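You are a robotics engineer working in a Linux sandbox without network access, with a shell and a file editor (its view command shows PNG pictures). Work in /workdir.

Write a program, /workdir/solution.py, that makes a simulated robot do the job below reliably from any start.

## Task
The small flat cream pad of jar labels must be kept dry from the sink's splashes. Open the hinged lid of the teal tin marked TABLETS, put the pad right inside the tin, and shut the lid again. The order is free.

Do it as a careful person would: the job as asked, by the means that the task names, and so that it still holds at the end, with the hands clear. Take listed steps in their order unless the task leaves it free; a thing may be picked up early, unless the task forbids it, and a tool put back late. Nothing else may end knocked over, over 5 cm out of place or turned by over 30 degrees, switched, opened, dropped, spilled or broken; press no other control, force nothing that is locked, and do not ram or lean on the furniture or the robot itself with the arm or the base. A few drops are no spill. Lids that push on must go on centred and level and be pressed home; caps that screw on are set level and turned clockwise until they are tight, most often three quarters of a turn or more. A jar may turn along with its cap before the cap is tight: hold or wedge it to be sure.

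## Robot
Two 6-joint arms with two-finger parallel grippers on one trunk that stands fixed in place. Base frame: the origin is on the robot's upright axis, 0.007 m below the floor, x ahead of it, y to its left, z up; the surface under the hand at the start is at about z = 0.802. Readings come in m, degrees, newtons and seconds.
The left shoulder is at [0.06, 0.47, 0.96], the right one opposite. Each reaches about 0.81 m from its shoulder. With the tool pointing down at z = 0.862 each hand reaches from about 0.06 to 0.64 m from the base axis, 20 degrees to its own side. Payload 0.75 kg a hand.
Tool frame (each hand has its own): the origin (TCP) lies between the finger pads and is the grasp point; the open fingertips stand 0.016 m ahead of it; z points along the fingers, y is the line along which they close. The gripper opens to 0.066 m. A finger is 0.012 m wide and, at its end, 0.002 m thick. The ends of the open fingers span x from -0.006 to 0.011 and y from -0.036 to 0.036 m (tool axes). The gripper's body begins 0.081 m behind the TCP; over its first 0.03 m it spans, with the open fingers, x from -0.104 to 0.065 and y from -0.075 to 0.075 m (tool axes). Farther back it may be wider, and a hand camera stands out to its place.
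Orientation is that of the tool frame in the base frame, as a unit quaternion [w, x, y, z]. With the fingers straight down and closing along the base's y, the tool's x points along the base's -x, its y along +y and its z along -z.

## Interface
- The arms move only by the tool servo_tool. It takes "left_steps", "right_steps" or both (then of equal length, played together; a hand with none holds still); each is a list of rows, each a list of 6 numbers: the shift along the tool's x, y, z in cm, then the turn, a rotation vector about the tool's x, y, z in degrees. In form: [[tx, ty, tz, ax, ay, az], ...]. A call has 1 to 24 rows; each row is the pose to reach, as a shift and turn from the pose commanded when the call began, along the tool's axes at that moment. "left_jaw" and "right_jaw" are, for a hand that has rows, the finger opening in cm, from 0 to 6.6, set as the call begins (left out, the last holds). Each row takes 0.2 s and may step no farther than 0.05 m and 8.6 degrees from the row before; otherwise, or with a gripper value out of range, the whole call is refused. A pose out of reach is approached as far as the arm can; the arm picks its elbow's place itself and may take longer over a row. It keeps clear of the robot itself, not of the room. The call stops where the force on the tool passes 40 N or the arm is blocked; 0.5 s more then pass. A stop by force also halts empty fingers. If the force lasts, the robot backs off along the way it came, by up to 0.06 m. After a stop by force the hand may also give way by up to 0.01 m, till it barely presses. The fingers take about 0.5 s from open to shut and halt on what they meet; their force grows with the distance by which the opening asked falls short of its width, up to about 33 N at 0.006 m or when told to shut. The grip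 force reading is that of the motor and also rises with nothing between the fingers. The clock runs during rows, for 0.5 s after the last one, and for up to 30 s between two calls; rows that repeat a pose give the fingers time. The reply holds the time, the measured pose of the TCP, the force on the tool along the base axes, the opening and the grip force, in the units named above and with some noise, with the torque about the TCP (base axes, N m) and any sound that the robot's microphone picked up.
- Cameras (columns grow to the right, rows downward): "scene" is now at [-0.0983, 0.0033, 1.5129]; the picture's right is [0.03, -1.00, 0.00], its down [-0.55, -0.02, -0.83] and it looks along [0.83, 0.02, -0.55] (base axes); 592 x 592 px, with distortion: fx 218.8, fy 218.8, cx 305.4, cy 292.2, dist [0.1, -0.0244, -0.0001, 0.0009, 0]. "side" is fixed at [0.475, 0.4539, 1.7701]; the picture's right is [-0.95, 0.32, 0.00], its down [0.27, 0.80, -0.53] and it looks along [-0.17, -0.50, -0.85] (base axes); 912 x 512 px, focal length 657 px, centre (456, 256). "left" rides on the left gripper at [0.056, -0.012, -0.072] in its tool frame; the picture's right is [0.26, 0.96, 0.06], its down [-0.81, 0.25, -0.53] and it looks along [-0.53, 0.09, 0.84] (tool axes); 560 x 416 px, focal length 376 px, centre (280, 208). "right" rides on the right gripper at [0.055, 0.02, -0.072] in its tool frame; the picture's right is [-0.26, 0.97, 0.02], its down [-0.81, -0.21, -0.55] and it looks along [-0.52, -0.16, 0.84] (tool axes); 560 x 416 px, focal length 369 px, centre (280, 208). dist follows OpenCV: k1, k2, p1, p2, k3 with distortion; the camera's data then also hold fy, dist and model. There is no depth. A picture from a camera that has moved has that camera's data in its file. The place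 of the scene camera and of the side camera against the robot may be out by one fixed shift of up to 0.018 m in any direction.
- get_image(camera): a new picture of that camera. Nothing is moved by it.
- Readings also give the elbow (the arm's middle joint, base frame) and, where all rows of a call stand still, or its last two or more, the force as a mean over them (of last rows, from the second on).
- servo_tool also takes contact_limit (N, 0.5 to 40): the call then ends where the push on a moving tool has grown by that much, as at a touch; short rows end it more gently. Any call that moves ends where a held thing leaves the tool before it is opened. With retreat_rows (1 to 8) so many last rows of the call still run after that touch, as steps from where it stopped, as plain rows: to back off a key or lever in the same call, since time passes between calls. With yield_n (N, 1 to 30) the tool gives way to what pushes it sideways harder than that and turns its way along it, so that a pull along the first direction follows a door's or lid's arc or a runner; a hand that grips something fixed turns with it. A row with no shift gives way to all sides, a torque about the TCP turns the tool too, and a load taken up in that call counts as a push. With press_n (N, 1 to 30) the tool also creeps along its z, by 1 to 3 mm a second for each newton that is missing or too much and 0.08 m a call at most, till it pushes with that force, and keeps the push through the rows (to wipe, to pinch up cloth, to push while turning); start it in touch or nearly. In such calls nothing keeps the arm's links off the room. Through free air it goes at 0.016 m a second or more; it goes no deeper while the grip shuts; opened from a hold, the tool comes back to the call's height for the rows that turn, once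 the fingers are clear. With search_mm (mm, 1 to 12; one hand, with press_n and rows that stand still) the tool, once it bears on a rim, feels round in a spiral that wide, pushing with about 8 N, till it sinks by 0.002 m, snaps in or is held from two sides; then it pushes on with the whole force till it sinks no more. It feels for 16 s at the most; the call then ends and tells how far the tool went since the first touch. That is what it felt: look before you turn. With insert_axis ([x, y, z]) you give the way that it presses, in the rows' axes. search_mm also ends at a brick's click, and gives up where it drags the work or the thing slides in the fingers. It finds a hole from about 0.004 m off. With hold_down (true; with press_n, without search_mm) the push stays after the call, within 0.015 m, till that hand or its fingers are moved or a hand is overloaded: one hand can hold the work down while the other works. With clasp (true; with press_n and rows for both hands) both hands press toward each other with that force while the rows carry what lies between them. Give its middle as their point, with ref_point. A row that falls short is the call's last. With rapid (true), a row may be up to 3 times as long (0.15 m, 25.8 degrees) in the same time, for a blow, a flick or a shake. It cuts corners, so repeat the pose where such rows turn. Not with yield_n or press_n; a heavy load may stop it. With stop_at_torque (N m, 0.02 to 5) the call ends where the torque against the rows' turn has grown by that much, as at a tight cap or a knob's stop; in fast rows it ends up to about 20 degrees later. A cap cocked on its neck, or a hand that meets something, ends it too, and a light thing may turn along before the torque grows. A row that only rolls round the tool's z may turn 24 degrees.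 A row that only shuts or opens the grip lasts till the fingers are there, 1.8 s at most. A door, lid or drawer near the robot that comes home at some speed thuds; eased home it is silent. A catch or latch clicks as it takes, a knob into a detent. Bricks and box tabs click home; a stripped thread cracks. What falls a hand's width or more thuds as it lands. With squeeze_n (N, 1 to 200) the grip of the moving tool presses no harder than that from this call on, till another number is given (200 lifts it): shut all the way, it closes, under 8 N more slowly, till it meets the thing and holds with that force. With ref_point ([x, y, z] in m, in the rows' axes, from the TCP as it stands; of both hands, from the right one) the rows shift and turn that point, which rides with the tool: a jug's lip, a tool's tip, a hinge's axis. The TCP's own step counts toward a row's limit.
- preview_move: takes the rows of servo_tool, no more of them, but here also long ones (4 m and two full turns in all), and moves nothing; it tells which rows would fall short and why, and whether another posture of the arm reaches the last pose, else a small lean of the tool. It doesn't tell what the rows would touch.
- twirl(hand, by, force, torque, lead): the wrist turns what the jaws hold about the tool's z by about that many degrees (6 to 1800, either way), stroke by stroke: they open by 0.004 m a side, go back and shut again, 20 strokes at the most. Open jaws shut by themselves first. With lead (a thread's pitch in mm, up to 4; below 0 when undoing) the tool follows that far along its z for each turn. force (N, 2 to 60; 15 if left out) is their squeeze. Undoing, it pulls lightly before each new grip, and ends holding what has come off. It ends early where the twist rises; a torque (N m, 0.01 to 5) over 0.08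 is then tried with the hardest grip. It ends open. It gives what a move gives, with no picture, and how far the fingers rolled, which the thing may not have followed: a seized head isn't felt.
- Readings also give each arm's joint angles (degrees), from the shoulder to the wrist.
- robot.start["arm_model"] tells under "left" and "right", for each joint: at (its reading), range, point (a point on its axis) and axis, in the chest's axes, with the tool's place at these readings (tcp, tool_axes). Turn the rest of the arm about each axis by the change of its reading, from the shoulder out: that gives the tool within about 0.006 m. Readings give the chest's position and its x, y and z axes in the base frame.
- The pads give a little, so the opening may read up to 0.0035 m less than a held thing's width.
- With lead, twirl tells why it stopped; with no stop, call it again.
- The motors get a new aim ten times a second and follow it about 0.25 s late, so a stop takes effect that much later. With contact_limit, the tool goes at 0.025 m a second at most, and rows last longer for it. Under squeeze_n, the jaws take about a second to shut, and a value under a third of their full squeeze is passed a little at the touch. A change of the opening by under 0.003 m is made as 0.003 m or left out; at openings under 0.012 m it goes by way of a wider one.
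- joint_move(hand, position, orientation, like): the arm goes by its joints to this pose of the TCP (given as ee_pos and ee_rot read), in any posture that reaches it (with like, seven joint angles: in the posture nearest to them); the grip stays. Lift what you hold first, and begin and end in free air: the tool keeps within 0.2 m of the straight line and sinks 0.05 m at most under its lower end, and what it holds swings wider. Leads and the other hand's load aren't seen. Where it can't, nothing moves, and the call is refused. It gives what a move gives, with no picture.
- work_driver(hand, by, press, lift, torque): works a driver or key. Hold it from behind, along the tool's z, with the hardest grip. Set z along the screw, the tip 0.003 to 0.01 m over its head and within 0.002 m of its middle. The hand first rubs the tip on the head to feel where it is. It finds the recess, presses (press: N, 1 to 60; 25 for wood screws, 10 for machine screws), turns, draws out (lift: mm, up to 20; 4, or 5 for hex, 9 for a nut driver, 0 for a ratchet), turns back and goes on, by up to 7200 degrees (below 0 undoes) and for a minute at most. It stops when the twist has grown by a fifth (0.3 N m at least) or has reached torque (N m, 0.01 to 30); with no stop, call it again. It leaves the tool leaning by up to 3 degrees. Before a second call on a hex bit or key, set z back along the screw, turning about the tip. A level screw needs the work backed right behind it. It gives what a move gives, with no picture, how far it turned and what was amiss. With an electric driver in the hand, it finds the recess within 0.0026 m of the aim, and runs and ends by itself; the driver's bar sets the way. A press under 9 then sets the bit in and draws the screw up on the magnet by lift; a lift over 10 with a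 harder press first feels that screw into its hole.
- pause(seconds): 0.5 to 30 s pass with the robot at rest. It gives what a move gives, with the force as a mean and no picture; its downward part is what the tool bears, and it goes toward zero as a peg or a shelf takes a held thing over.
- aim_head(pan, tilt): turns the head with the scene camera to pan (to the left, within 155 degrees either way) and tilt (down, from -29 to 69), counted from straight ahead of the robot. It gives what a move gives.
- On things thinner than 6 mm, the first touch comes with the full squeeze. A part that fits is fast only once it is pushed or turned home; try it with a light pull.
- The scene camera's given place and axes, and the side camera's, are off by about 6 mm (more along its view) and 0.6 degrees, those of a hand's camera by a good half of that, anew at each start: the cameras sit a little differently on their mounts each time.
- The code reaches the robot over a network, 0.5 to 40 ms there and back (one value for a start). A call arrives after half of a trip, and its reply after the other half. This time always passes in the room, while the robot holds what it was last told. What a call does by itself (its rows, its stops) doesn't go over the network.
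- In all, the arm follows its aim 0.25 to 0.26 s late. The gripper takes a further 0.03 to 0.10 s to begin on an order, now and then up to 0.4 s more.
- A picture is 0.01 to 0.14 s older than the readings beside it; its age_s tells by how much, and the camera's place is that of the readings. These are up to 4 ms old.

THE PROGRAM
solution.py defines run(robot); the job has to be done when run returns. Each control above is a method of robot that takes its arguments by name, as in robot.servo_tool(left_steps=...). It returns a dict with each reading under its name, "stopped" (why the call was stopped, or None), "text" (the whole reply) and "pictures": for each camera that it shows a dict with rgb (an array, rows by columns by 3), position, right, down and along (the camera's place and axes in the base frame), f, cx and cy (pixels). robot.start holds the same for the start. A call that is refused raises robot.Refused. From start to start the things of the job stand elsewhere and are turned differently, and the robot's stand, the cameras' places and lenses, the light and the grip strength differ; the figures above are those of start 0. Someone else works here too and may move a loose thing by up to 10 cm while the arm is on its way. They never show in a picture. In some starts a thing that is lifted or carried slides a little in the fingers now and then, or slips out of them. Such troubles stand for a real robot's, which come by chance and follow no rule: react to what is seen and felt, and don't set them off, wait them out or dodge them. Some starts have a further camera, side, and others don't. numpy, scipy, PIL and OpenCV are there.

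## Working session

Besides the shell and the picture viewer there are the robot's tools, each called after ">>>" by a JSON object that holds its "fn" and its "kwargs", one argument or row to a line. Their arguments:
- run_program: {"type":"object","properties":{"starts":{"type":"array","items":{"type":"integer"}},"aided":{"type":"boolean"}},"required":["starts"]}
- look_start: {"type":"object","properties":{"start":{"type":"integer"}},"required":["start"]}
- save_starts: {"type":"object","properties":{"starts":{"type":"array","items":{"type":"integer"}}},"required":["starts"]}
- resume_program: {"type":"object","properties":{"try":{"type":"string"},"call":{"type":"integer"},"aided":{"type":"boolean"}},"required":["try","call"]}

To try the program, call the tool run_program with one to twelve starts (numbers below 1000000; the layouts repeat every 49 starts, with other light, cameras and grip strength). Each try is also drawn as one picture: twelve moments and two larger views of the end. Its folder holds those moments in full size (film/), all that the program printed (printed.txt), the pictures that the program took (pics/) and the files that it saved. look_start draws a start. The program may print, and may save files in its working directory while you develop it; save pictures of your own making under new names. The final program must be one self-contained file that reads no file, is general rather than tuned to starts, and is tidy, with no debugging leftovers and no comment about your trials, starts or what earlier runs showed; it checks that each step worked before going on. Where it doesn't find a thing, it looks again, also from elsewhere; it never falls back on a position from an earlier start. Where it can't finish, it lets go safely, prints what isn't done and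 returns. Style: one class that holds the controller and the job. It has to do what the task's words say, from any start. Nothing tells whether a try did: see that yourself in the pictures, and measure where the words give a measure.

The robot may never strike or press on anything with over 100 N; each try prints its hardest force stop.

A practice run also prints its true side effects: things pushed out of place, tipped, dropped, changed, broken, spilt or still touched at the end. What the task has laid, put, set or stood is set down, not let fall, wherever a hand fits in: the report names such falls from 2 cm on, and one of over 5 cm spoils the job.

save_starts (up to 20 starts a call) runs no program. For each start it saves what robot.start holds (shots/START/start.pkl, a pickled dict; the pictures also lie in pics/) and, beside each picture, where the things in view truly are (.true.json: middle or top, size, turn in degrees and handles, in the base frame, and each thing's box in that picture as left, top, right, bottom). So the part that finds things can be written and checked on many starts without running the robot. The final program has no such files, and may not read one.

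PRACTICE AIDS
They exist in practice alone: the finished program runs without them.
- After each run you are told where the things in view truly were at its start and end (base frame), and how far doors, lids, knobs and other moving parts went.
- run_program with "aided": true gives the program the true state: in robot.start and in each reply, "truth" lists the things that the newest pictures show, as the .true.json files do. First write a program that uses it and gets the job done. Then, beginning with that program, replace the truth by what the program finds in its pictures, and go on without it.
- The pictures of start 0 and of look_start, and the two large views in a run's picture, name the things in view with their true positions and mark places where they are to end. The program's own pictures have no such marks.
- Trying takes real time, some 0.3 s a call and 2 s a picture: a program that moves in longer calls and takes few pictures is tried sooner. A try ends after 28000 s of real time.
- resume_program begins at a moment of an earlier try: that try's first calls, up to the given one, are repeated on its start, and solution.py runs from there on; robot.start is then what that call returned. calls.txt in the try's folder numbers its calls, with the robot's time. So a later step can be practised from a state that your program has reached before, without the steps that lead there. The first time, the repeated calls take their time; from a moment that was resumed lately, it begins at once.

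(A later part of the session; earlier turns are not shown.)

```bash
cd /workdir; mkdir -p tools v; cat > tools/summ.py <<'E'
import pickle,json,glob,os,sys
import numpy as np
for s in sorted(int(x) for x in os.listdir('shots')):
    d=pickle.load(open(f'shots/{s}/start.pkl','rb'))
    th={}
    for f in glob.glob(f'shots/{s}/pics/*.true.json'):
        for t in json.load(open(f))['things']:
            th[(t['name'],tuple(t['centre']))]=t
    print('==',s,list(d['pictures']),'L',d['left_ee_pos'],'R',d['right_ee_pos'],d['head pan, tilt'], 'sh', d['arm_model']['left']['point'][1], d['chest position'])
    for (n,c),t in sorted(th.items()):
        if 'dial' in n or 'bowl' in n: continue
        if 'drawer' in n: print('   ',n,t['handles'],t['axis'],t['now']); continue
        print('   ',{k:v for k,v in t.items() if k not in('box','moves')})
E
python3 tools/summ.py | head -150
```

```text
== 0 ['scene', 'right', 'left', 'side'] L [0.285, 0.2107, 1.195] R [0.2999, -0.4703, 1.1573] [1.7, 33.6] sh [0.06, 0.47, 0.0] [-0.0001, -0.0, 0.9599]
    {'name': 'dishwasher tablet', 'centre': [0.445, 0.098, 0.929], 'size': [0.036, 0.026, 0.015], 'yaw': -153.0, 'tilt': 0, 'foot_top_z': [0.921, 0.936]}
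    {'name': 'dishwasher tablet', 'centre': [0.463, 0.056, 0.929], 'size': [0.036, 0.026, 0.015], 'yaw': -150.0, 'tilt': 0, 'foot_top_z': [0.921, 0.936]}
    left fryer drawer [[0.502, 0.269, 1.007]] [-1.0, -0.06, 0.0] 0.0
    {'name': 'pad of jar labels', 'centre': [0.339, 0.244, 0.92], 'size': [0.08, 0.055, 0.006], 'yaw': 99.0, 'tilt': 0, 'foot_top_z': [0.917, 0.923]}
    right fryer drawer [[0.513, 0.094, 1.007]] [-1.0, -0.06, 0.0] 0.0
    {'name': 'tablets tin', 'centre': [0.441, 0.045, 0.942], 'size': [0.15, 0.11, 0.05], 'yaw': 115.0, 'tilt': 0, 'foot_top_z': [0.917, 0.967]}
    {'name': 'tablets tin lid', 'centre': [0.44, 0.045, 0.983], 'handles': [[0.495, 0.07, 0.996]], 'axis': [0.43, -0.9, 0.0], 'pivot': [0.39, 0.021, 0.968], 'now': 12.1, 'shut_open': [0.0, 100.0]}
== 1 ['scene', 'right', 'left', 'side'] L [0.2625, 0.1245, 1.1808] R [0.2599, -0.13, 1.1803] [5.2, 40.9] sh [0.06, 0.47, 0.0] [0.0001, -0.0, 0.96]
    {'name': 'pad of jar labels', 'centre': [0.53, 0.151, 0.907], 'size': [0.08, 0.055, 0.006], 'yaw': -88.0, 'tilt': 0, 'foot_top_z': [0.904, 0.91]}
    {'name': 'tablets tin', 'centre': [0.448, -0.071, 0.929], 'size': [0.15, 0.11, 0.05], 'yaw': 123.0, 'tilt': 0, 'foot_top_z': [0.904, 0.954]}
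    {'name': 'tablets tin lid', 'centre': [0.448, -0.07, 0.958], 'handles': [[0.5, -0.036, 0.958]], 'axis': [0.55, -0.83, 0.0], 'pivot': [0.4, -0.102, 0.955], 'now': -0.0, 'shut_open': [0.0, 100.0]}
== 2 ['scene', 'right', 'left', 'side'] L [0.2679, 0.2317, 1.1902] R [0.2999, -0.47, 1.1581] [17.4, 49.3] sh [0.06, 0.47, 0.0] [-0.0001, 0.0001, 0.9598]
    {'name': 'air fryer', 'centre': [0.685, 0.192, 1.065], 'size': [0.37, 0.3, 0.305], 'yaw': -86.0, 'tilt': 0, 'foot_top_z': [0.912, 1.217]}
    left fryer drawer [[0.474, 0.263, 1.002]] [-1.0, -0.08, 0.0] 0.0
    {'name': 'pad of jar labels', 'centre': [0.382, 0.239, 0.915], 'size': [0.08, 0.055, 0.006], 'yaw': -98.0, 'tilt': 0, 'foot_top_z': [0.912, 0.918]}
    right fryer drawer [[0.487, 0.088, 1.002]] [-1.0, -0.08, 0.0] 0.0
    {'name': 'tablets tin', 'centre': [0.373, 0.052, 0.937], 'size': [0.15, 0.11, 0.05], 'yaw': 19.0, 'tilt': 0, 'foot_top_z': [0.912, 0.962]}
    {'name': 'tablets tin lid', 'centre': [0.373, 0.051, 0.966], 'handles': [[0.393, -0.008, 0.966]], 'axis': [-0.94, -0.33, 0.0], 'pivot': [0.354, 0.106, 0.963], 'now': -0.0, 'shut_open': [0.0, 100.0]}
== 3 ['scene', 'right', 'left', 'side'] L [0.2563, 0.1363, 1.1873] R [0.2616, -0.1258, 1.1865] [3.3, 40.7] sh [0.06, 0.47, 0.0] [0.0, 0.0002, 0.96]
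    {'name': 'dishwasher tablet', 'centre': [0.417, -0.062, 0.921], 'size': [0.036, 0.026, 0.015], 'yaw': 76.0, 'tilt': 0, 'foot_top_z': [0.913, 0.928]}
    {'name': 'dishwasher tablet', 'centre': [0.461, -0.078, 0.921], 'size': [0.036, 0.026, 0.015], 'yaw': 76.0, 'tilt': 0, 'foot_top_z': [0.913, 0.928]}
    {'name': 'pad of jar labels', 'centre': [0.479, 0.232, 0.912], 'size': [0.08, 0.055, 0.006], 'yaw': 6.0, 'tilt': 0, 'foot_top_z': [0.909, 0.915]}
    {'name': 'tablets tin', 'centre': [0.468, -0.055, 0.934], 'size': [0.15, 0.11, 0.05], 'yaw': -19.0, 'tilt': 0, 'foot_top_z': [0.909, 0.959]}
    {'name': 'tablets tin lid', 'centre': [0.468, -0.055, 0.972], 'handles': [[0.449, -0.113, 0.982]], 'axis': [-0.95, 0.32, 0.0], 'pivot': [0.486, -0.001, 0.96], 'now': 9.2, 'shut_open': [0.0, 100.0]}
== 4 ['scene', 'right', 'left', 'side'] L [0.2619, 0.1261, 1.1854] R [0.3001, -0.4703, 1.1573] [3.6, 29.3] sh [0.06, 0.47, 0.0] [-0.0002, -0.0, 0.9599]
    {'name': 'pad of jar labels', 'centre': [0.471, 0.234, 0.911], 'size': [0.08, 0.055, 0.006], 'yaw': 108.0, 'tilt': 0, 'foot_top_z': [0.908, 0.914]}
    {'name': 'tablets tin', 'centre': [0.511, -0.038, 0.933], 'size': [0.15, 0.11, 0.05], 'yaw': -103.0, 'tilt': 0, 'foot_top_z': [0.908, 0.958]}
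    {'name': 'tablets tin lid', 'centre': [0.51, -0.037, 0.962], 'handles': [[0.45, -0.023, 0.962]], 'axis': [0.23, 0.97, 0.0], 'pivot': [0.567, -0.051, 0.959], 'now': -0.0, 'shut_open': [0.0, 100.0]}
== 5 ['scene', 'right', 'left', 'side'] L [0.3007, 0.4701, 1.1902] R [0.2569, -0.1351, 1.1962] [1.7, 33.6] sh [0.06, 0.47, 0.0] [0.0, -0.0, 0.96]
    {'name': 'dishwasher tablet', 'centre': [0.466, -0.101, 0.931], 'size': [0.036, 0.026, 0.015], 'yaw': -180.0, 'tilt': 0, 'foot_top_z': [0.923, 0.938]}
    {'name': 'dishwasher tablet', 'centre': [0.513, -0.196, 0.931], 'size': [0.036, 0.026, 0.015], 'yaw': -174.0, 'tilt': 0, 'foot_top_z': [0.923, 0.938]}
    {'name': 'dishwasher tablet', 'centre': [0.514, -0.149, 0.931], 'size': [0.036, 0.026, 0.015], 'yaw': -175.0, 'tilt': 0, 'foot_top_z': [0.923, 0.938]}
    {'name': 'dishwasher tablet', 'centre': [0.515, -0.103, 0.931], 'size': [0.036, 0.026, 0.015], 'yaw': -178.0, 'tilt': 0, 'foot_top_z': [0.923, 0.938]}
    {'name': 'pad of jar labels', 'centre': [0.5, 0.191, 0.922], 'size': [0.08, 0.055, 0.006], 'yaw': -69.0, 'tilt': 0, 'foot_top_z': [0.919, 0.925]}
    {'name': 'tablets tin', 'centre': [0.49, -0.15, 0.944], 'size': [0.15, 0.11, 0.05], 'yaw': 91.0, 'tilt': 0, 'foot_top_z': [0.919, 0.969]}
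    {'name': 'tablets tin lid', 'centre': [0.488, -0.15, 0.987], 'handles': [[0.548, -0.149, 1.002]], 'axis': [0.01, -1.0, 0.0], 'pivot': [0.433, -0.15, 0.97], 'now': 14.1, 'shut_open': [0.0, 100.0]}
== 6 ['scene', 'right', 'left', 'side'] L [0.2576, 0.1348, 1.1845] R [0.3, -0.4701, 1.1585] [18.0, 44.9] sh [0.06, 0.47, 0.0] [0.0, -0.0001, 0.96]
    {'name': 'pad of jar labels', 'centre': [0.489, 0.196, 0.91], 'size': [0.08, 0.055, 0.006], 'yaw': -87.0, 'tilt': 0, 'foot_top_z': [0.907, 0.913]}
    right fryer drawer [[0.543, 0.123, 0.997]] [-1.0, -0.08, 0.0] 0.0
    {'name': 'tablets tin', 'centre': [0.454, 0.043, 0.932], 'size': [0.15, 0.11, 0.05], 'yaw': 111.0, 'tilt': 0, 'foot_top_z': [0.907, 0.957]}
    {'name': 'tablets tin lid', 'centre': [0.455, 0.043, 0.961], 'handles': [[0.513, 0.066, 0.961]], 'axis': [0.36, -0.93, 0.0], 'pivot': [0.401, 0.022, 0.958], 'now': -0.0, 'shut_open': [0.0, 100.0]}
== 7 ['scene', 'right', 'left', 'side'] L [0.3004, 0.4697, 1.182] R [0.2612, -0.1262, 1.1856] [6.5, 44.7] sh [0.06, 0.47, 0.0] [0.0001, 0.0001, 0.9601]
    {'name': 'dishwasher tablet', 'centre': [0.377, -0.055, 0.919], 'size': [0.036, 0.026, 0.015], 'yaw': 103.0, 'tilt': 0, 'foot_top_z': [0.912, 0.927]}
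    {'name': 'dishwasher tablet', 'centre': [0.39, -0.102, 0.919], 'size': [0.036, 0.026, 0.015], 'yaw': 108.0, 'tilt': 0, 'foot_top_z': [0.912, 0.927]}
    {'name': 'pad of jar labels', 'centre': [0.422, 0.088, 0.911], 'size': [0.08, 0.055, 0.006], 'yaw': 11.0, 'tilt': 0, 'foot_top_z': [0.908, 0.914]}
    {'name': 'tablets tin', 'centre': [0.43, -0.069, 0.933], 'size': [0.15, 0.11, 0.05], 'yaw': 13.0, 'tilt': 0, 'foot_top_z': [0.908, 0.958]}
    {'name': 'tablets tin lid', 'centre': [0.43, -0.068, 0.972], 'handles': [[0.444, -0.127, 0.984]], 'axis': [-0.97, -0.23, 0.0], 'pivot': [0.417, -0.013, 0.959], 'now': 10.7, 'shut_open': [0.0, 100.0]}
== 8 ['scene', 'right', 'left', 'side'] L [0.3, 0.4698, 1.1576] R [0.3003, -0.4701, 1.157] [-8.0, 37.1] sh [0.06, 0.47, 0.0] [-0.0, 0.0001, 0.9601]
    {'name': 'pad of jar labels', 'centre': [0.524, 0.116, 0.918], 'size': [0.08, 0.055, 0.006], 'yaw': -106.0, 'tilt': 0, 'foot_top_z': [0.915, 0.921]}
    {'name': 'tablets tin', 'centre': [0.516, -0.066, 0.94], 'size': [0.15, 0.11, 0.05], 'yaw': 54.0, 'tilt': 0, 'foot_top_z': [0.915, 0.965]}
    {'name': 'tablets tin lid', 'centre': [0.517, -0.067, 0.968], 'handles': [[0.567, -0.103, 0.969]], 'axis': [-0.58, -0.81, 0.0], 'pivot': [0.47, -0.033, 0.966], 'now': -0.0, 'shut_open': [0.0, 100.0]}
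== 9 ['scene', 'right', 'left', 'side'] L [0.3003, 0.4694, 1.1578] R [0.3, -0.4704, 1.1576] [10.7, 55.5] sh [0.06, 0.47, 0.0] [-0.0001, -0.0002, 0.96]
    left fryer drawer [[0.509, 0.228, 1.0]] [-1.0, -0.07, 0.0] 0.0
    {'name': 'pad of jar labels', 'centre': [0.453, 0.09, 0.913], 'size': [0.08, 0.055, 0.006], 'yaw': -21.0, 'tilt': 0, 'foot_top_z': [0.91, 0.916]}
    {'name': 'tablets tin', 'centre': [0.473, -0.035, 0.935], 'size': [0.15, 0.11, 0.05], 'yaw': -170.0, 'tilt': 0, 'foot_top_z': [0.91, 0.96]}
    {'name': 'tablets tin lid', 'centre': [0.473, -0.034, 0.963], 'handles': [[0.462, 0.027, 0.964]], 'axis': [0.98, 0.18, 0.0], 'pivot': [0.483, -0.091, 0.961], 'now': -0.0, 'shut_open': [0.0, 100.0]}
== 10 ['scene', 'right', 'left', 'side'] L [0.3006, 0.4695, 1.1817] R [0.2689, -0.1102, 1.1824] [-2.9, 37.9] sh [0.06, 0.47, 0.0] [0.0003, 0.0001, 0.96]
    {'name': 'pad of jar labels', 'centre': [0.391, 0.134, 0.908], 'size': [0.08, 0.055, 0.006], 'yaw': 28.0, 'tilt': 0, 'foot_top_z': [0.905, 0.911]}
    {'name': 'tablets tin', 'centre': [0.49, -0.016, 0.93], 'size': [0.15, 0.11, 0.05], 'yaw': -176.0, 'tilt': 0, 'foot_top_z': [0.905, 0.955]}
    {'name': 'tablets tin lid', 'centre': [0.49, -0.015, 0.959], 'handles': [[0.486, 0.047, 0.959]], 'axis': [1.0, 0.07, 0.0], 'pivot': [0.493, -0.073, 0.956], 'now': -0.0, 'shut_open': [0.0, 100.0]}
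== 11 ['scene', 'right', 'left', 'side'] L [0.3056, 0.1808, 1.1781] R [0.3001, -0.4704, 1.1573] [12.9, 43.7] sh [0.06, 0.47, 0.0] [-0.0001, -0.0001, 0.9599]
    {'name': 'air fryer', 'centre': [0.709, 0.153, 1.053], 'size': [0.37, 0.3, 0.305], 'yaw': -90.0, 'tilt': 0, 'foot_top_z': [0.9, 1.205]}
    left fryer drawer [[0.504, 0.242, 0.99]] [-1.0, 0.01, 0.0] 0.0
    {'name': 'pad of jar labels', 'centre': [0.451, 0.171, 0.903], 'size': [0.08, 0.055, 0.006], 'yaw': -103.0, 'tilt': 0, 'foot_top_z': [0.9, 0.906]}
    right fryer drawer [[0.503, 0.067, 0.99]] [-1.0, 0.01, 0.0] -0.0
    {'name': 'tablets tin', 'centre': [0.447, -0.018, 0.925], 'size': [0.15, 0.11, 0.05], 'yaw': -100.0, 'tilt': 0, 'foot_top_z': [0.9, 0.95]}
    {'name': 'tablets tin lid', 'centre': [0.446, -0.017, 0.954], 'handles': [[0.385, -0.006, 0.954]], 'axis': [0.18, 0.98, 0.0], 'pivot': [0.503, -0.028, 0.951], 'now': -0.0, 'shut_open': [0.0, 100.0]}
    {'name': 'tap spout', 'centre': [0.735, -0.549, 1.217], 'handles': [[0.645, -0.611, 1.23]], 'axis': [0.0, 0.0, 1.0], 'pivot': [0.789, -0.512, 1.04], 'now': 35.0, 'shut_open': [-40.0, 40.0]}
== 12 ['scene', 'right', 'left', 'side'] L [0.2992, 0.1909, 1.1801] R [0.3004, -0.4702, 1.1579] [1.7, 43.0] sh [0.06, 0.47, 0.0] [-0.0001, 0.0, 0.96]
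    left fryer drawer [[0.568, 0.261, 0.993]] [-1.0, -0.01, 0.0] 0.0
    {'name': 'pad of jar labels', 'centre': [0.395, 0.199, 0.906], 'size': [0.08, 0.055, 0.006], 'yaw': -67.0, 'tilt': 0, 'foot_top_z': [0.903, 0.909]}
    right fryer drawer [[0.57, 0.086, 0.993]] [-1.0, -0.01, 0.0] 0.0
    {'name': 'tablets tin', 'centre': [0.463, 0.053, 0.928], 'size': [0.15, 0.11, 0.05], 'yaw': -176.0, 'tilt': 0, 'foot_top_z': [0.903, 0.953]}
    {'name': 'tablets tin lid', 'centre': [0.463, 0.054, 0.957], 'handles': [[0.459, 0.116, 0.957]], 'axis': [1.0, 0.07, 0.0], 'pivot': [0.467, -0.004, 0.954], 'now': 0.0, 'shut_open': [0.0, 100.0]}
== 13 ['scene', 'right', 'left', 'side'] L [0.2604, 0.129, 1.1848] R [0.2998, -0.4701, 1.1572] [11.6, 41.4] sh [0.06, 0.47, 0.0] [-0.0, -0.0, 0.96]
    {'name': 'pad of jar labels', 'centre': [0.415, 0.239, 0.91], 'size': [0.08, 0.055, 0.006], 'yaw': 21.0, 'tilt': 0, 'foot_top_z': [0.907, 0.913]}
    {'name': 'tablets tin', 'centre': [0.416, -0.04, 0.932], 'size': [0.15, 0.11, 0.05], 'yaw': 172.0, 'tilt': 0, 'foot_top_z': [0.907, 0.957]}
    {'name': 'tablets tin lid', 'centre': [0.416, -0.039, 0.96], 'handles': [[0.424, 0.022, 0.961]], 'axis': [0.99, -0.13, 0.0], 'pivot': [0.408, -0.097, 0.958], 'now': -0.0, 'shut_open': [0.0, 100.0]}
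== 14 ['scene', 'right', 'left', 'side'] L [0.2531, 0.1431, 1.1837] R [0.3002, -0.4704, 1.1569] [12.6, 41.6] sh [0.06, 0.47, 0.0] [0.0, -0.0002, 0.9602]
    {'name': 'pad of jar labels', 'centre': [0.562, 0.2, 0.909], 'size': [0.08, 0.055, 0.006], 'yaw': 171.0, 'tilt': 0, 'foot_top_z': [0.906, 0.912]}
    {'name': 'tablets tin', 'centre': [0.476, 0.005, 0.931], 'size': [0.15, 0.11, 0.05], 'yaw': 24.0, 'tilt': 0, 'foot_top_z': [0.906, 0.956]}
    {'name': 'tablets tin lid', 'centre': [0.477, 0.004, 0.96], 'handles': [[0.502, -0.053, 0.96]], 'axis': [-0.91, -0.41, 0.0], 'pivot': [0.453, 0.057, 0.957], 'now': -0.0, 'shut_open': [0.0, 100.0]}
== 15 ['scene', 'right', 'left', 'side'] L [0.2686, 0.1116, 1.1845] R [0.3002, -0.4696, 1.1576] [6.0, 38.2] sh [0.06, 0.47, 0.0] [0.0001, -0.0, 0.9599]
    {'name': 'dishwasher tablet', 'centre': [0.337, 0.021, 0.919], 'size': [0.036, 0.026, 0.015], 'yaw': 13.0, 'tilt': 0, 'foot_top_z': [0.911, 0.926]}
    {'name': 'dishwasher tablet', 'centre': [0.342, -0.026, 0.919], 'size': [0.036, 0.026, 0.015], 'yaw': 12.0, 'tilt': 0, 'foot_top_z': [0.911, 0.926]}
    {'name': 'dishwasher tablet', 'centre': [0.347, -0.071, 0.919], 'size': [0.036, 0.026, 0.015], 'yaw': 9.0, 'tilt': 0, 'foot_top_z': [0.911, 0.926]}
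    {'name': 'dishwasher tablet', 'centre': [0.396, -0.067, 0.919], 'size': [0.036, 0.026, 0.015], 'yaw': 8.0, 'tilt': 0, 'foot_top_z': [0.911, 0.926]}
    left fryer drawer [[0.485, 0.22, 0.997]] [-1.0, -0.03, 0.0] 0.0
    {'name': 'pad of jar labels', 'centre': [0.368, 0.159, 0.91], 'size': [0.08, 0.055, 0.006], 'yaw': 175.0, 'tilt': 0, 'foot_top_z': [0.907, 0.913]}
    right fryer drawer [[0.49, 0.045, 0.997]] [-1.0, -0.03, 0.0] 0.0
    {'name': 'tablets tin', 'centre': [0.366, -0.022, 0.932], 'size': [0.15, 0.11, 0.05], 'yaw': -82.0, 'tilt': 0, 'foot_top_z': [0.907, 0.957]}
    {'name': 'tablets tin lid', 'centre': [0.366, -0.022, 0.97], 'handles': [[0.306, -0.03, 0.979]], 'axis': [-0.14, 0.99, 0.0], 'pivot': [0.423, -0.014, 0.958], 'now': 8.5, 'shut_open': [0.0, 100.0]}
== 16 ['scene', 'right', 'left', 'side'] L [0.2974, 0.1936, 1.1868] R [0.2999, -0.4698, 1.1579] [13.1, 39.8] sh [0.06, 0.47, 0.0] [-0.0, 0.0, 0.9601]
    left fryer drawer [[0.557, 0.305, 0.999]] [-1.0, -0.06, 0.0] 0.0
    {'name': 'pad of jar labels', 'centre': [0.484, 0.274, 0.912], 'size': [0.08, 0.055, 0.006], 'yaw': -179.0, 'tilt': 0, 'foot_top_z': [0.909, 0.915]}
    right fryer drawer [[0.567, 0.13, 0.999]] [-1.0, -0.06, 0.0] 0.0
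    {'name': 'tablets tin', 'centre': [0.482, 0.064, 0.934], 'size': [0.15, 0.11, 0.05], 'yaw': -144.0, 'tilt': 0, 'foot_top_z': [0.909, 0.959]}
    {'name': 'tablets tin lid', 'centre': [0.481, 0.065, 0.963], 'handles': [[0.445, 0.115, 0.963]], 'axis': [0.81, 0.59, 0.0], 'pivot': [0.515, 0.018, 0.96], 'now': 0.0, 'shut_open': [0.0, 100.0]}
== 17 ['scene', 'right', 'left', 'side'] L [0.301, 0.1892, 1.1775] R [0.3005, -0.4703, 1.1575] [3.6, 51.2] sh [0.06, 0.47, 0.0] [-0.0001, 0.0, 0.9602]
    {'name': 'air fryer', 'centre': [0.698, 0.113, 1.053], 'size': [0.37, 0.3, 0.305], 'yaw': -91.0, 'tilt': 0, 'foot_top_z': [0.9, 1.205]}
    {'name': 'dishwasher tablet', 'centre': [0.388, 0.024, 0.912], 'size': [0.036, 0.026, 0.015], 'yaw': 15.0, 'tilt': 0, 'foot_top_z': [0.904, 0.919]}
    {'name': 'dishwasher tablet', 'centre': [0.395, -0.023, 0.912], 'size': [0.036, 0.026, 0.015], 'yaw': 15.0, 'tilt': 0, 'foot_top_z': [0.904, 0.919]}
    {'name': 'dishwasher tablet', 'centre': [0.403, -0.068, 0.912], 'size': [0.036, 0.026, 0.015], 'yaw': 12.0, 'tilt': 0, 'foot_top_z': [0.904, 0.919]}
    {'name': 'dishwasher tablet', 'centre': [0.435, 0.034, 0.912], 'size': [0.036, 0.026, 0.015], 'yaw': 10.0, 'tilt': 0, 'foot_top_z': [0.904, 0.919]}
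    left fryer drawer [[0.495, 0.204, 0.99]] [-1.0, 0.02, 0.0] 0.0
    {'name': 'pad of jar labels', 'centre': [0.421, 0.242, 0.903], 'size': [0.08, 0.055, 0.006], 'yaw': 123.0, 'tilt': 0, 'foot_top_z': [0.9, 0.906]}
    right fryer drawer [[0.492, 0.029, 0.99]] [-1.0, 0.02, 0.0] 0.0
    {'name': 'tablets tin', 'centre': [0.419, -0.018, 0.925], 'size': [0.15, 0.11, 0.05], 'yaw': -79.0, 'tilt': 0, 'foot_top_z': [0.9, 0.95]}
    {'name': 'tablets tin lid', 'centre': [0.421, -0.017, 0.968], 'handles': [[0.362, -0.028, 0.984]], 'axis': [-0.18, 0.98, 0.0], 'pivot': [0.475, -0.007, 0.951], 'now': 14.5, 'shut_open': [0.0, 100.0]}
    {'name': 'tap spout', 'centre': [0.716, -0.59, 1.217], 'handles': [[0.626, -0.651, 1.23]], 'axis': [0.0, 0.0, 1.0], 'pivot': [0.771, -0.554, 1.04], 'now': 35.0, 'shut_open': [-40.0, 40.0]}
== 18 ['scene', 'right', 'left', 'side'] L [0.2824, 0.2143, 1.1935] R [0.3003, -0.4703, 1.1578] [3.7, 58.5] sh [0.06, 0.47, 0.0] [0.0001, -0.0, 0.96]
    {'name': 'air fryer', 'centre': [0.672, 0.197, 1.068], 'size': [0.37, 0.3, 0.305], 'yaw': -85.0, 'tilt': 0, 'foot_top_z': [0.915, 1.22]}
    {'name': 'dishwasher tablet', 'centre': [0.321, 0.053, 0.927], 'size': [0.036, 0.026, 0.015], 'yaw': -178.0, 'tilt': 0, 'foot_top_z': [0.919, 0.934]}
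    {'name': 'dishwasher tablet', 'centre': [0.324, -0.045, 0.927], 'size': [0.036, 0.026, 0.015], 'yaw': -178.0, 'tilt': 0, 'foot_top_z': [0.919, 0.934]}
    {'name': 'dishwasher tablet', 'centre': [0.37, 0.052, 0.927], 'size': [0.036, 0.026, 0.015], 'yaw': -176.0, 'tilt': 0, 'foot_top_z': [0.919, 0.934]}
    {'name': 'dishwasher tablet', 'centre': [0.371, 0.006, 0.927], 'size': [0.036, 0.026, 0.015], 'yaw': -173.0, 'tilt': 0, 'foot_top_z': [0.919, 0.934]}
    {'name': 'dishwasher tablet', 'centre': [0.372, -0.04, 0.927], 'size': [0.036, 0.026, 0.015], 'yaw': -172.0, 'tilt': 0, 'foot_top_z': [0.919, 0.934]}
    left fryer drawer [[0.46, 0.264, 1.005]] [-1.0, -0.09, 0.0] 0.0
    {'name': 'pad of jar labels', 'centre': [0.354, 0.302, 0.918], 'size': [0.08, 0.055, 0.006], 'yaw': 91.0, 'tilt': 0, 'foot_top_z': [0.915, 0.921]}
    right fryer drawer [[0.477, 0.09, 1.005]] [-1.0, -0.09, 0.0] 0.0
    {'name': 'tablets tin', 'centre': [0.347, 0.005, 0.94], 'size': [0.15, 0.11, 0.05], 'yaw': 93.0, 'tilt': 0, 'foot_top_z': [0.915, 0.965]}
    {'name': 'tablets tin lid', 'centre': [0.345, 0.005, 0.983], 'handles': [[0.406, 0.007, 0.998]], 'axis': [0.05, -1.0, 0.0], 'pivot': [0.29, 0.002, 0.966], 'now': 13.9, 'shut_open': [0.0, 100.0]}
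== 19 ['scene', 'right', 'left', 'side'] L [0.2563, 0.1357, 1.1802] R [0.2703, -0.1066, 1.1793] [6.0, 42.6] sh [0.06, 0.47, 0.0] [-0.0002, 0.0, 0.9601]
    {'name': 'dishwasher tablet', 'centre': [0.452, -0.016, 0.914], 'size': [0.036, 0.026, 0.015], 'yaw': -18.0, 'tilt': 0, 'foot_top_z': [0.907, 0.922]}
    {'name': 'dishwasher tablet', 'centre': [0.468, 0.027, 0.914], 'size': [0.036, 0.026, 0.015], 'yaw': -15.0, 'tilt': 0, 'foot_top_z': [0.907, 0.922]}
    {'name': 'dishwasher tablet', 'centre': [0.485, 0.071, 0.914], 'size': [0.036, 0.026, 0.015], 'yaw': -14.0, 'tilt': 0, 'foot_top_z': [0.907, 0.922]}
    {'name': 'dishwasher tablet', 'centre': [0.498, -0.035, 0.914], 'size': [0.036, 0.026, 0.015], 'yaw': -20.0, 'tilt': 0, 'foot_top_z': [0.907, 0.922]}
    left fryer drawer [[0.448, 0.238, 0.993]] [-0.79, -0.62, 0.0] 0.0
    {'name': 'pad of jar labels', 'centre': [0.4, 0.183, 0.906], 'size': [0.08, 0.055, 0.006], 'yaw': -90.0, 'tilt': 0, 'foot_top_z': [0.903, 0.909]}
    right fryer drawer [[0.556, 0.101, 0.993]] [-0.79, -0.62, 0.0] 0.0
    {'name': 'tablets tin', 'centre': [0.491, 0.019, 0.928], 'size': [0.15, 0.11, 0.05], 'yaw': -109.0, 'tilt': 0, 'foot_top_z': [0.903, 0.953]}
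    {'name': 'tablets tin lid', 'centre': [0.492, 0.019, 0.968], 'handles': [[0.435, 0.039, 0.981]], 'axis': [0.33, 0.94, 0.0], 'pivot': [0.545, 0.001, 0.954], 'now': 11.5, 'shut_open': [0.0, 100.0]}
== 20 ['scene', 'right', 'left', 'side'] L [0.3006, 0.4698, 1.1922] R [0.3041, -0.1831, 1.1952] [-8.1, 32.6] sh [0.06, 0.47, 0.0] [-0.0, 0.0, 0.9599]
    {'name': 'pad of jar labels', 'centre': [0.551, 0.076, 0.92], 'size': [0.08, 0.055, 0.006], 'yaw': -39.0, 'tilt': 0, 'foot_top_z': [0.917, 0.923]}
    {'name': 'tablets tin', 'centre': [0.466, -0.044, 0.942], 'size': [0.15, 0.11, 0.05], 'yaw': -23.0, 'tilt': 0, 'foot_top_z': [0.917, 0.967]}
    {'name': 'tablets tin lid', 'centre': [0.465, -0.045, 0.971], 'handles': [[0.441, -0.102, 0.971]], 'axis': [-0.92, 0.39, 0.0], 'pivot': [0.488, 0.008, 0.968], 'now': -0.0, 'shut_open': [0.0, 100.0]}
== 21 ['scene', 'right', 'left', 'side'] L [0.2607, 0.1287, 1.1948] R [0.3006, -0.4701, 1.1577] [-3.4, 45.1] sh [0.06, 0.47, 0.0] [0.0002, 0.0001, 0.9599]
    {'name': 'dishwasher tablet', 'centre': [0.334, -0.017, 0.929], 'size': [0.036, 0.026, 0.015], 'yaw': -45.0, 'tilt': 0, 'foot_top_z': [0.921, 0.936]}
    {'name': 'dishwasher tablet', 'centre': [0.365, -0.055, 0.929], 'size': [0.036, 0.026, 0.015], 'yaw': -47.0, 'tilt': 0, 'foot_top_z': [0.921, 0.936]}
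    {'name': 'dishwasher tablet', 'centre': [0.368, 0.013, 0.929], 'size': [0.036, 0.026, 0.015], 'yaw': -43.0, 'tilt': 0, 'foot_top_z': [0.921, 0.936]}
    {'name': 'dishwasher tablet', 'centre': [0.403, 0.044, 0.929], 'size': [0.036, 0.026, 0.015], 'yaw': -42.0, 'tilt': 0, 'foot_top_z': [0.921, 0.936]}
    {'name': 'dishwasher tablet', 'centre': [0.438, 0.01, 0.929], 'size': [0.036, 0.026, 0.015], 'yaw': -47.0, 'tilt': 0, 'foot_top_z': [0.921, 0.936]}
    left fryer drawer [[0.512, 0.19, 1.007]] [-1.0, 0.02, 0.0] 0.0
    {'name': 'pad of jar labels', 'centre': [0.459, 0.118, 0.92], 'size': [0.08, 0.055, 0.006], 'yaw': 107.0, 'tilt': 0, 'foot_top_z': [0.917, 0.923]}
    right fryer drawer [[0.508, 0.015, 1.007]] [-1.0, 0.02, 0.0] 0.0
    {'name': 'tablets tin', 'centre': [0.385, -0.004, 0.942], 'size': [0.15, 0.11, 0.05], 'yaw': -137.0, 'tilt': 0, 'foot_top_z': [0.917, 0.967]}
    {'name': 'tablets tin lid', 'centre': [0.386, -0.005, 0.984], 'handles': [[0.345, 0.039, 0.998]], 'axis': [0.73, 0.68, 0.0], 'pivot': [0.424, -0.046, 0.968], 'now': 12.8, 'shut_open': [0.0, 100.0]}
== 22 ['scene', 'right', 'left', 'side'] L [0.2799, 0.2184, 1.1935] R [0.2998, -0.4701, 1.1576] [21.9, 51.1] sh [0.06, 0.47, 0.0] [-0.0001, -0.0001, 0.9599]
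    {'name': 'air fryer', 'centre': [0.696, 0.267, 1.068], 'size': [0.37, 0.3, 0.305], 'yaw': -85.0, 'tilt': 0, 'foot_top_z': [0.916, 1.221]}Exception ignored on flushing sys.stdout:
BrokenPipeError: [Errno 32] Broken pipe
```

>>> {"fn": "save_starts", "kwargs": {
  "starts": [30,31,32,33,34,35,36,37,38,39,40,41,42,43,44,45,46,47,48]
}}

```text
shots/30: start.pkl, pics/000_scene.true.json, pics/000_right.true.json, pics/000_left.true.json, pics/000_side.true.json
shots/31: start.pkl, pics/000_scene.true.json, pics/000_right.true.json, pics/000_left.true.json, pics/000_side.true.json
shots/32: start.pkl, pics/000_scene.true.json, pics/000_right.true.json, pics/000_left.true.json, pics/000_side.true.json
shots/33: start.pkl, pics/000_scene.true.json, pics/000_right.true.json, pics/000_left.true.json, pics/000_side.true.json
shots/34: start.pkl, pics/000_scene.true.json, pics/000_right.true.json, pics/000_left.true.json, pics/000_side.true.json
shots/35: start.pkl, pics/000_scene.true.json, pics/000_right.true.json, pics/000_left.true.json, pics/000_side.true.json
shots/36: start.pkl, pics/000_scene.true.json, pics/000_right.true.json, pics/000_left.true.json, pics/000_side.true.json
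shots/37: start.pkl, pics/000_scene.true.json, pics/000_right.true.json, pics/000_left.true.json, pics/000_side.true.json
shots/38: start.pkl, pics/000_scene.true.json, pics/000_right.true.json, pics/000_left.true.json, pics/000_side.true.json
shots/39: start.pkl, pics/000_scene.true.json, pics/000_right.true.json, pics/000_left.true.json, pics/000_side.true.json
shots/40: start.pkl, pics/000_scene.true.json, pics/000_right.true.json, pics/000_left.true.json, pics/000_side.true.json
shots/41: start.pkl, pics/000_scene.true.json, pics/000_right.true.json, pics/000_left.true.json, pics/000_side.true.json
shots/42: start.pkl, pics/000_scene.true.json, pics/000_right.true.json, pics/000_left.true.json, pics/000_side.true.json
shots/43: start.pkl, pics/000_scene.true.json, pics/000_right.true.json, pics/000_left.true.json, pics/000_side.true.json
shots/44: start.pkl, pics/000_scene.true.json, pics/000_right.true.json, pics/000_left.true.json, pics/000_side.true.json
shots/45: start.pkl, pics/000_scene.true.json, pics/000_right.true.json, pics/000_left.true.json, pics/000_side.true.json
shots/46: start.pkl, pics/000_scene.true.json, pics/000_right.true.json, pics/000_left.true.json, pics/000_side.true.json
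shots/47: start.pkl, pics/000_scene.true.json, pics/000_right.true.json, pics/000_left.true.json, pics/000_side.true.json
shots/48: start.pkl, pics/000_scene.true.json, pics/000_right.true.json, pics/000_left.true.json, pics/000_side.true.json
```

```bash
cd /workdir; cat > tools/mont.py <<'E'
import pickle,sys,cv2,numpy as np
cam=sys.argv[1]; out=sys.argv[2]; ss=[int(x) for x in sys.argv[3:]]
ims=[]
for s in ss:
    d=pickle.load(open(f'shots/{s}/start.pkl','rb'))
    im=d['pictures'][cam]['rgb'][:,:,::-1].copy()
    if cam=='scene':
        p=d['pictures'][cam]
        v=np.array([0.47,0.05,0.92])-p['position']
        u=p['cx']+p['f']*v@p['right']/(v@p['along']); w=p['cy']+p['f']*v@p['down']/(v@p['along'])
        u=int(u);w=int(w)
        im=cv2.resize(im[w-80:w+70,u-100:u+100],None,fx=2.4,fy=2.4,interpolation=cv2.INTER_CUBIC)
    else: im=cv2.resize(im,(480,int(480*im.shape[0]/im.shape[1])),interpolation=cv2.INTER_AREA)
    cv2.putText(im,str(s),(5,20),0,0.7,(0,255,255),2)
    ims.append(im)
while len(ims)%4: ims.append(ims[0]*0)
cv2.imwrite(out,np.vstack([np.hstack(ims[i:i+4]) for i in range(0,len(ims),4)]))
E
python3 tools/mont.py scene v/a.png 0 1 2 3 4 5 6 7 8 9 10 11;python3 tools/mont.py side v/b.png 0 1 2 3 4 5 6 7 8 9 10 11 12 13 14 15
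```

```text
(no output)
```

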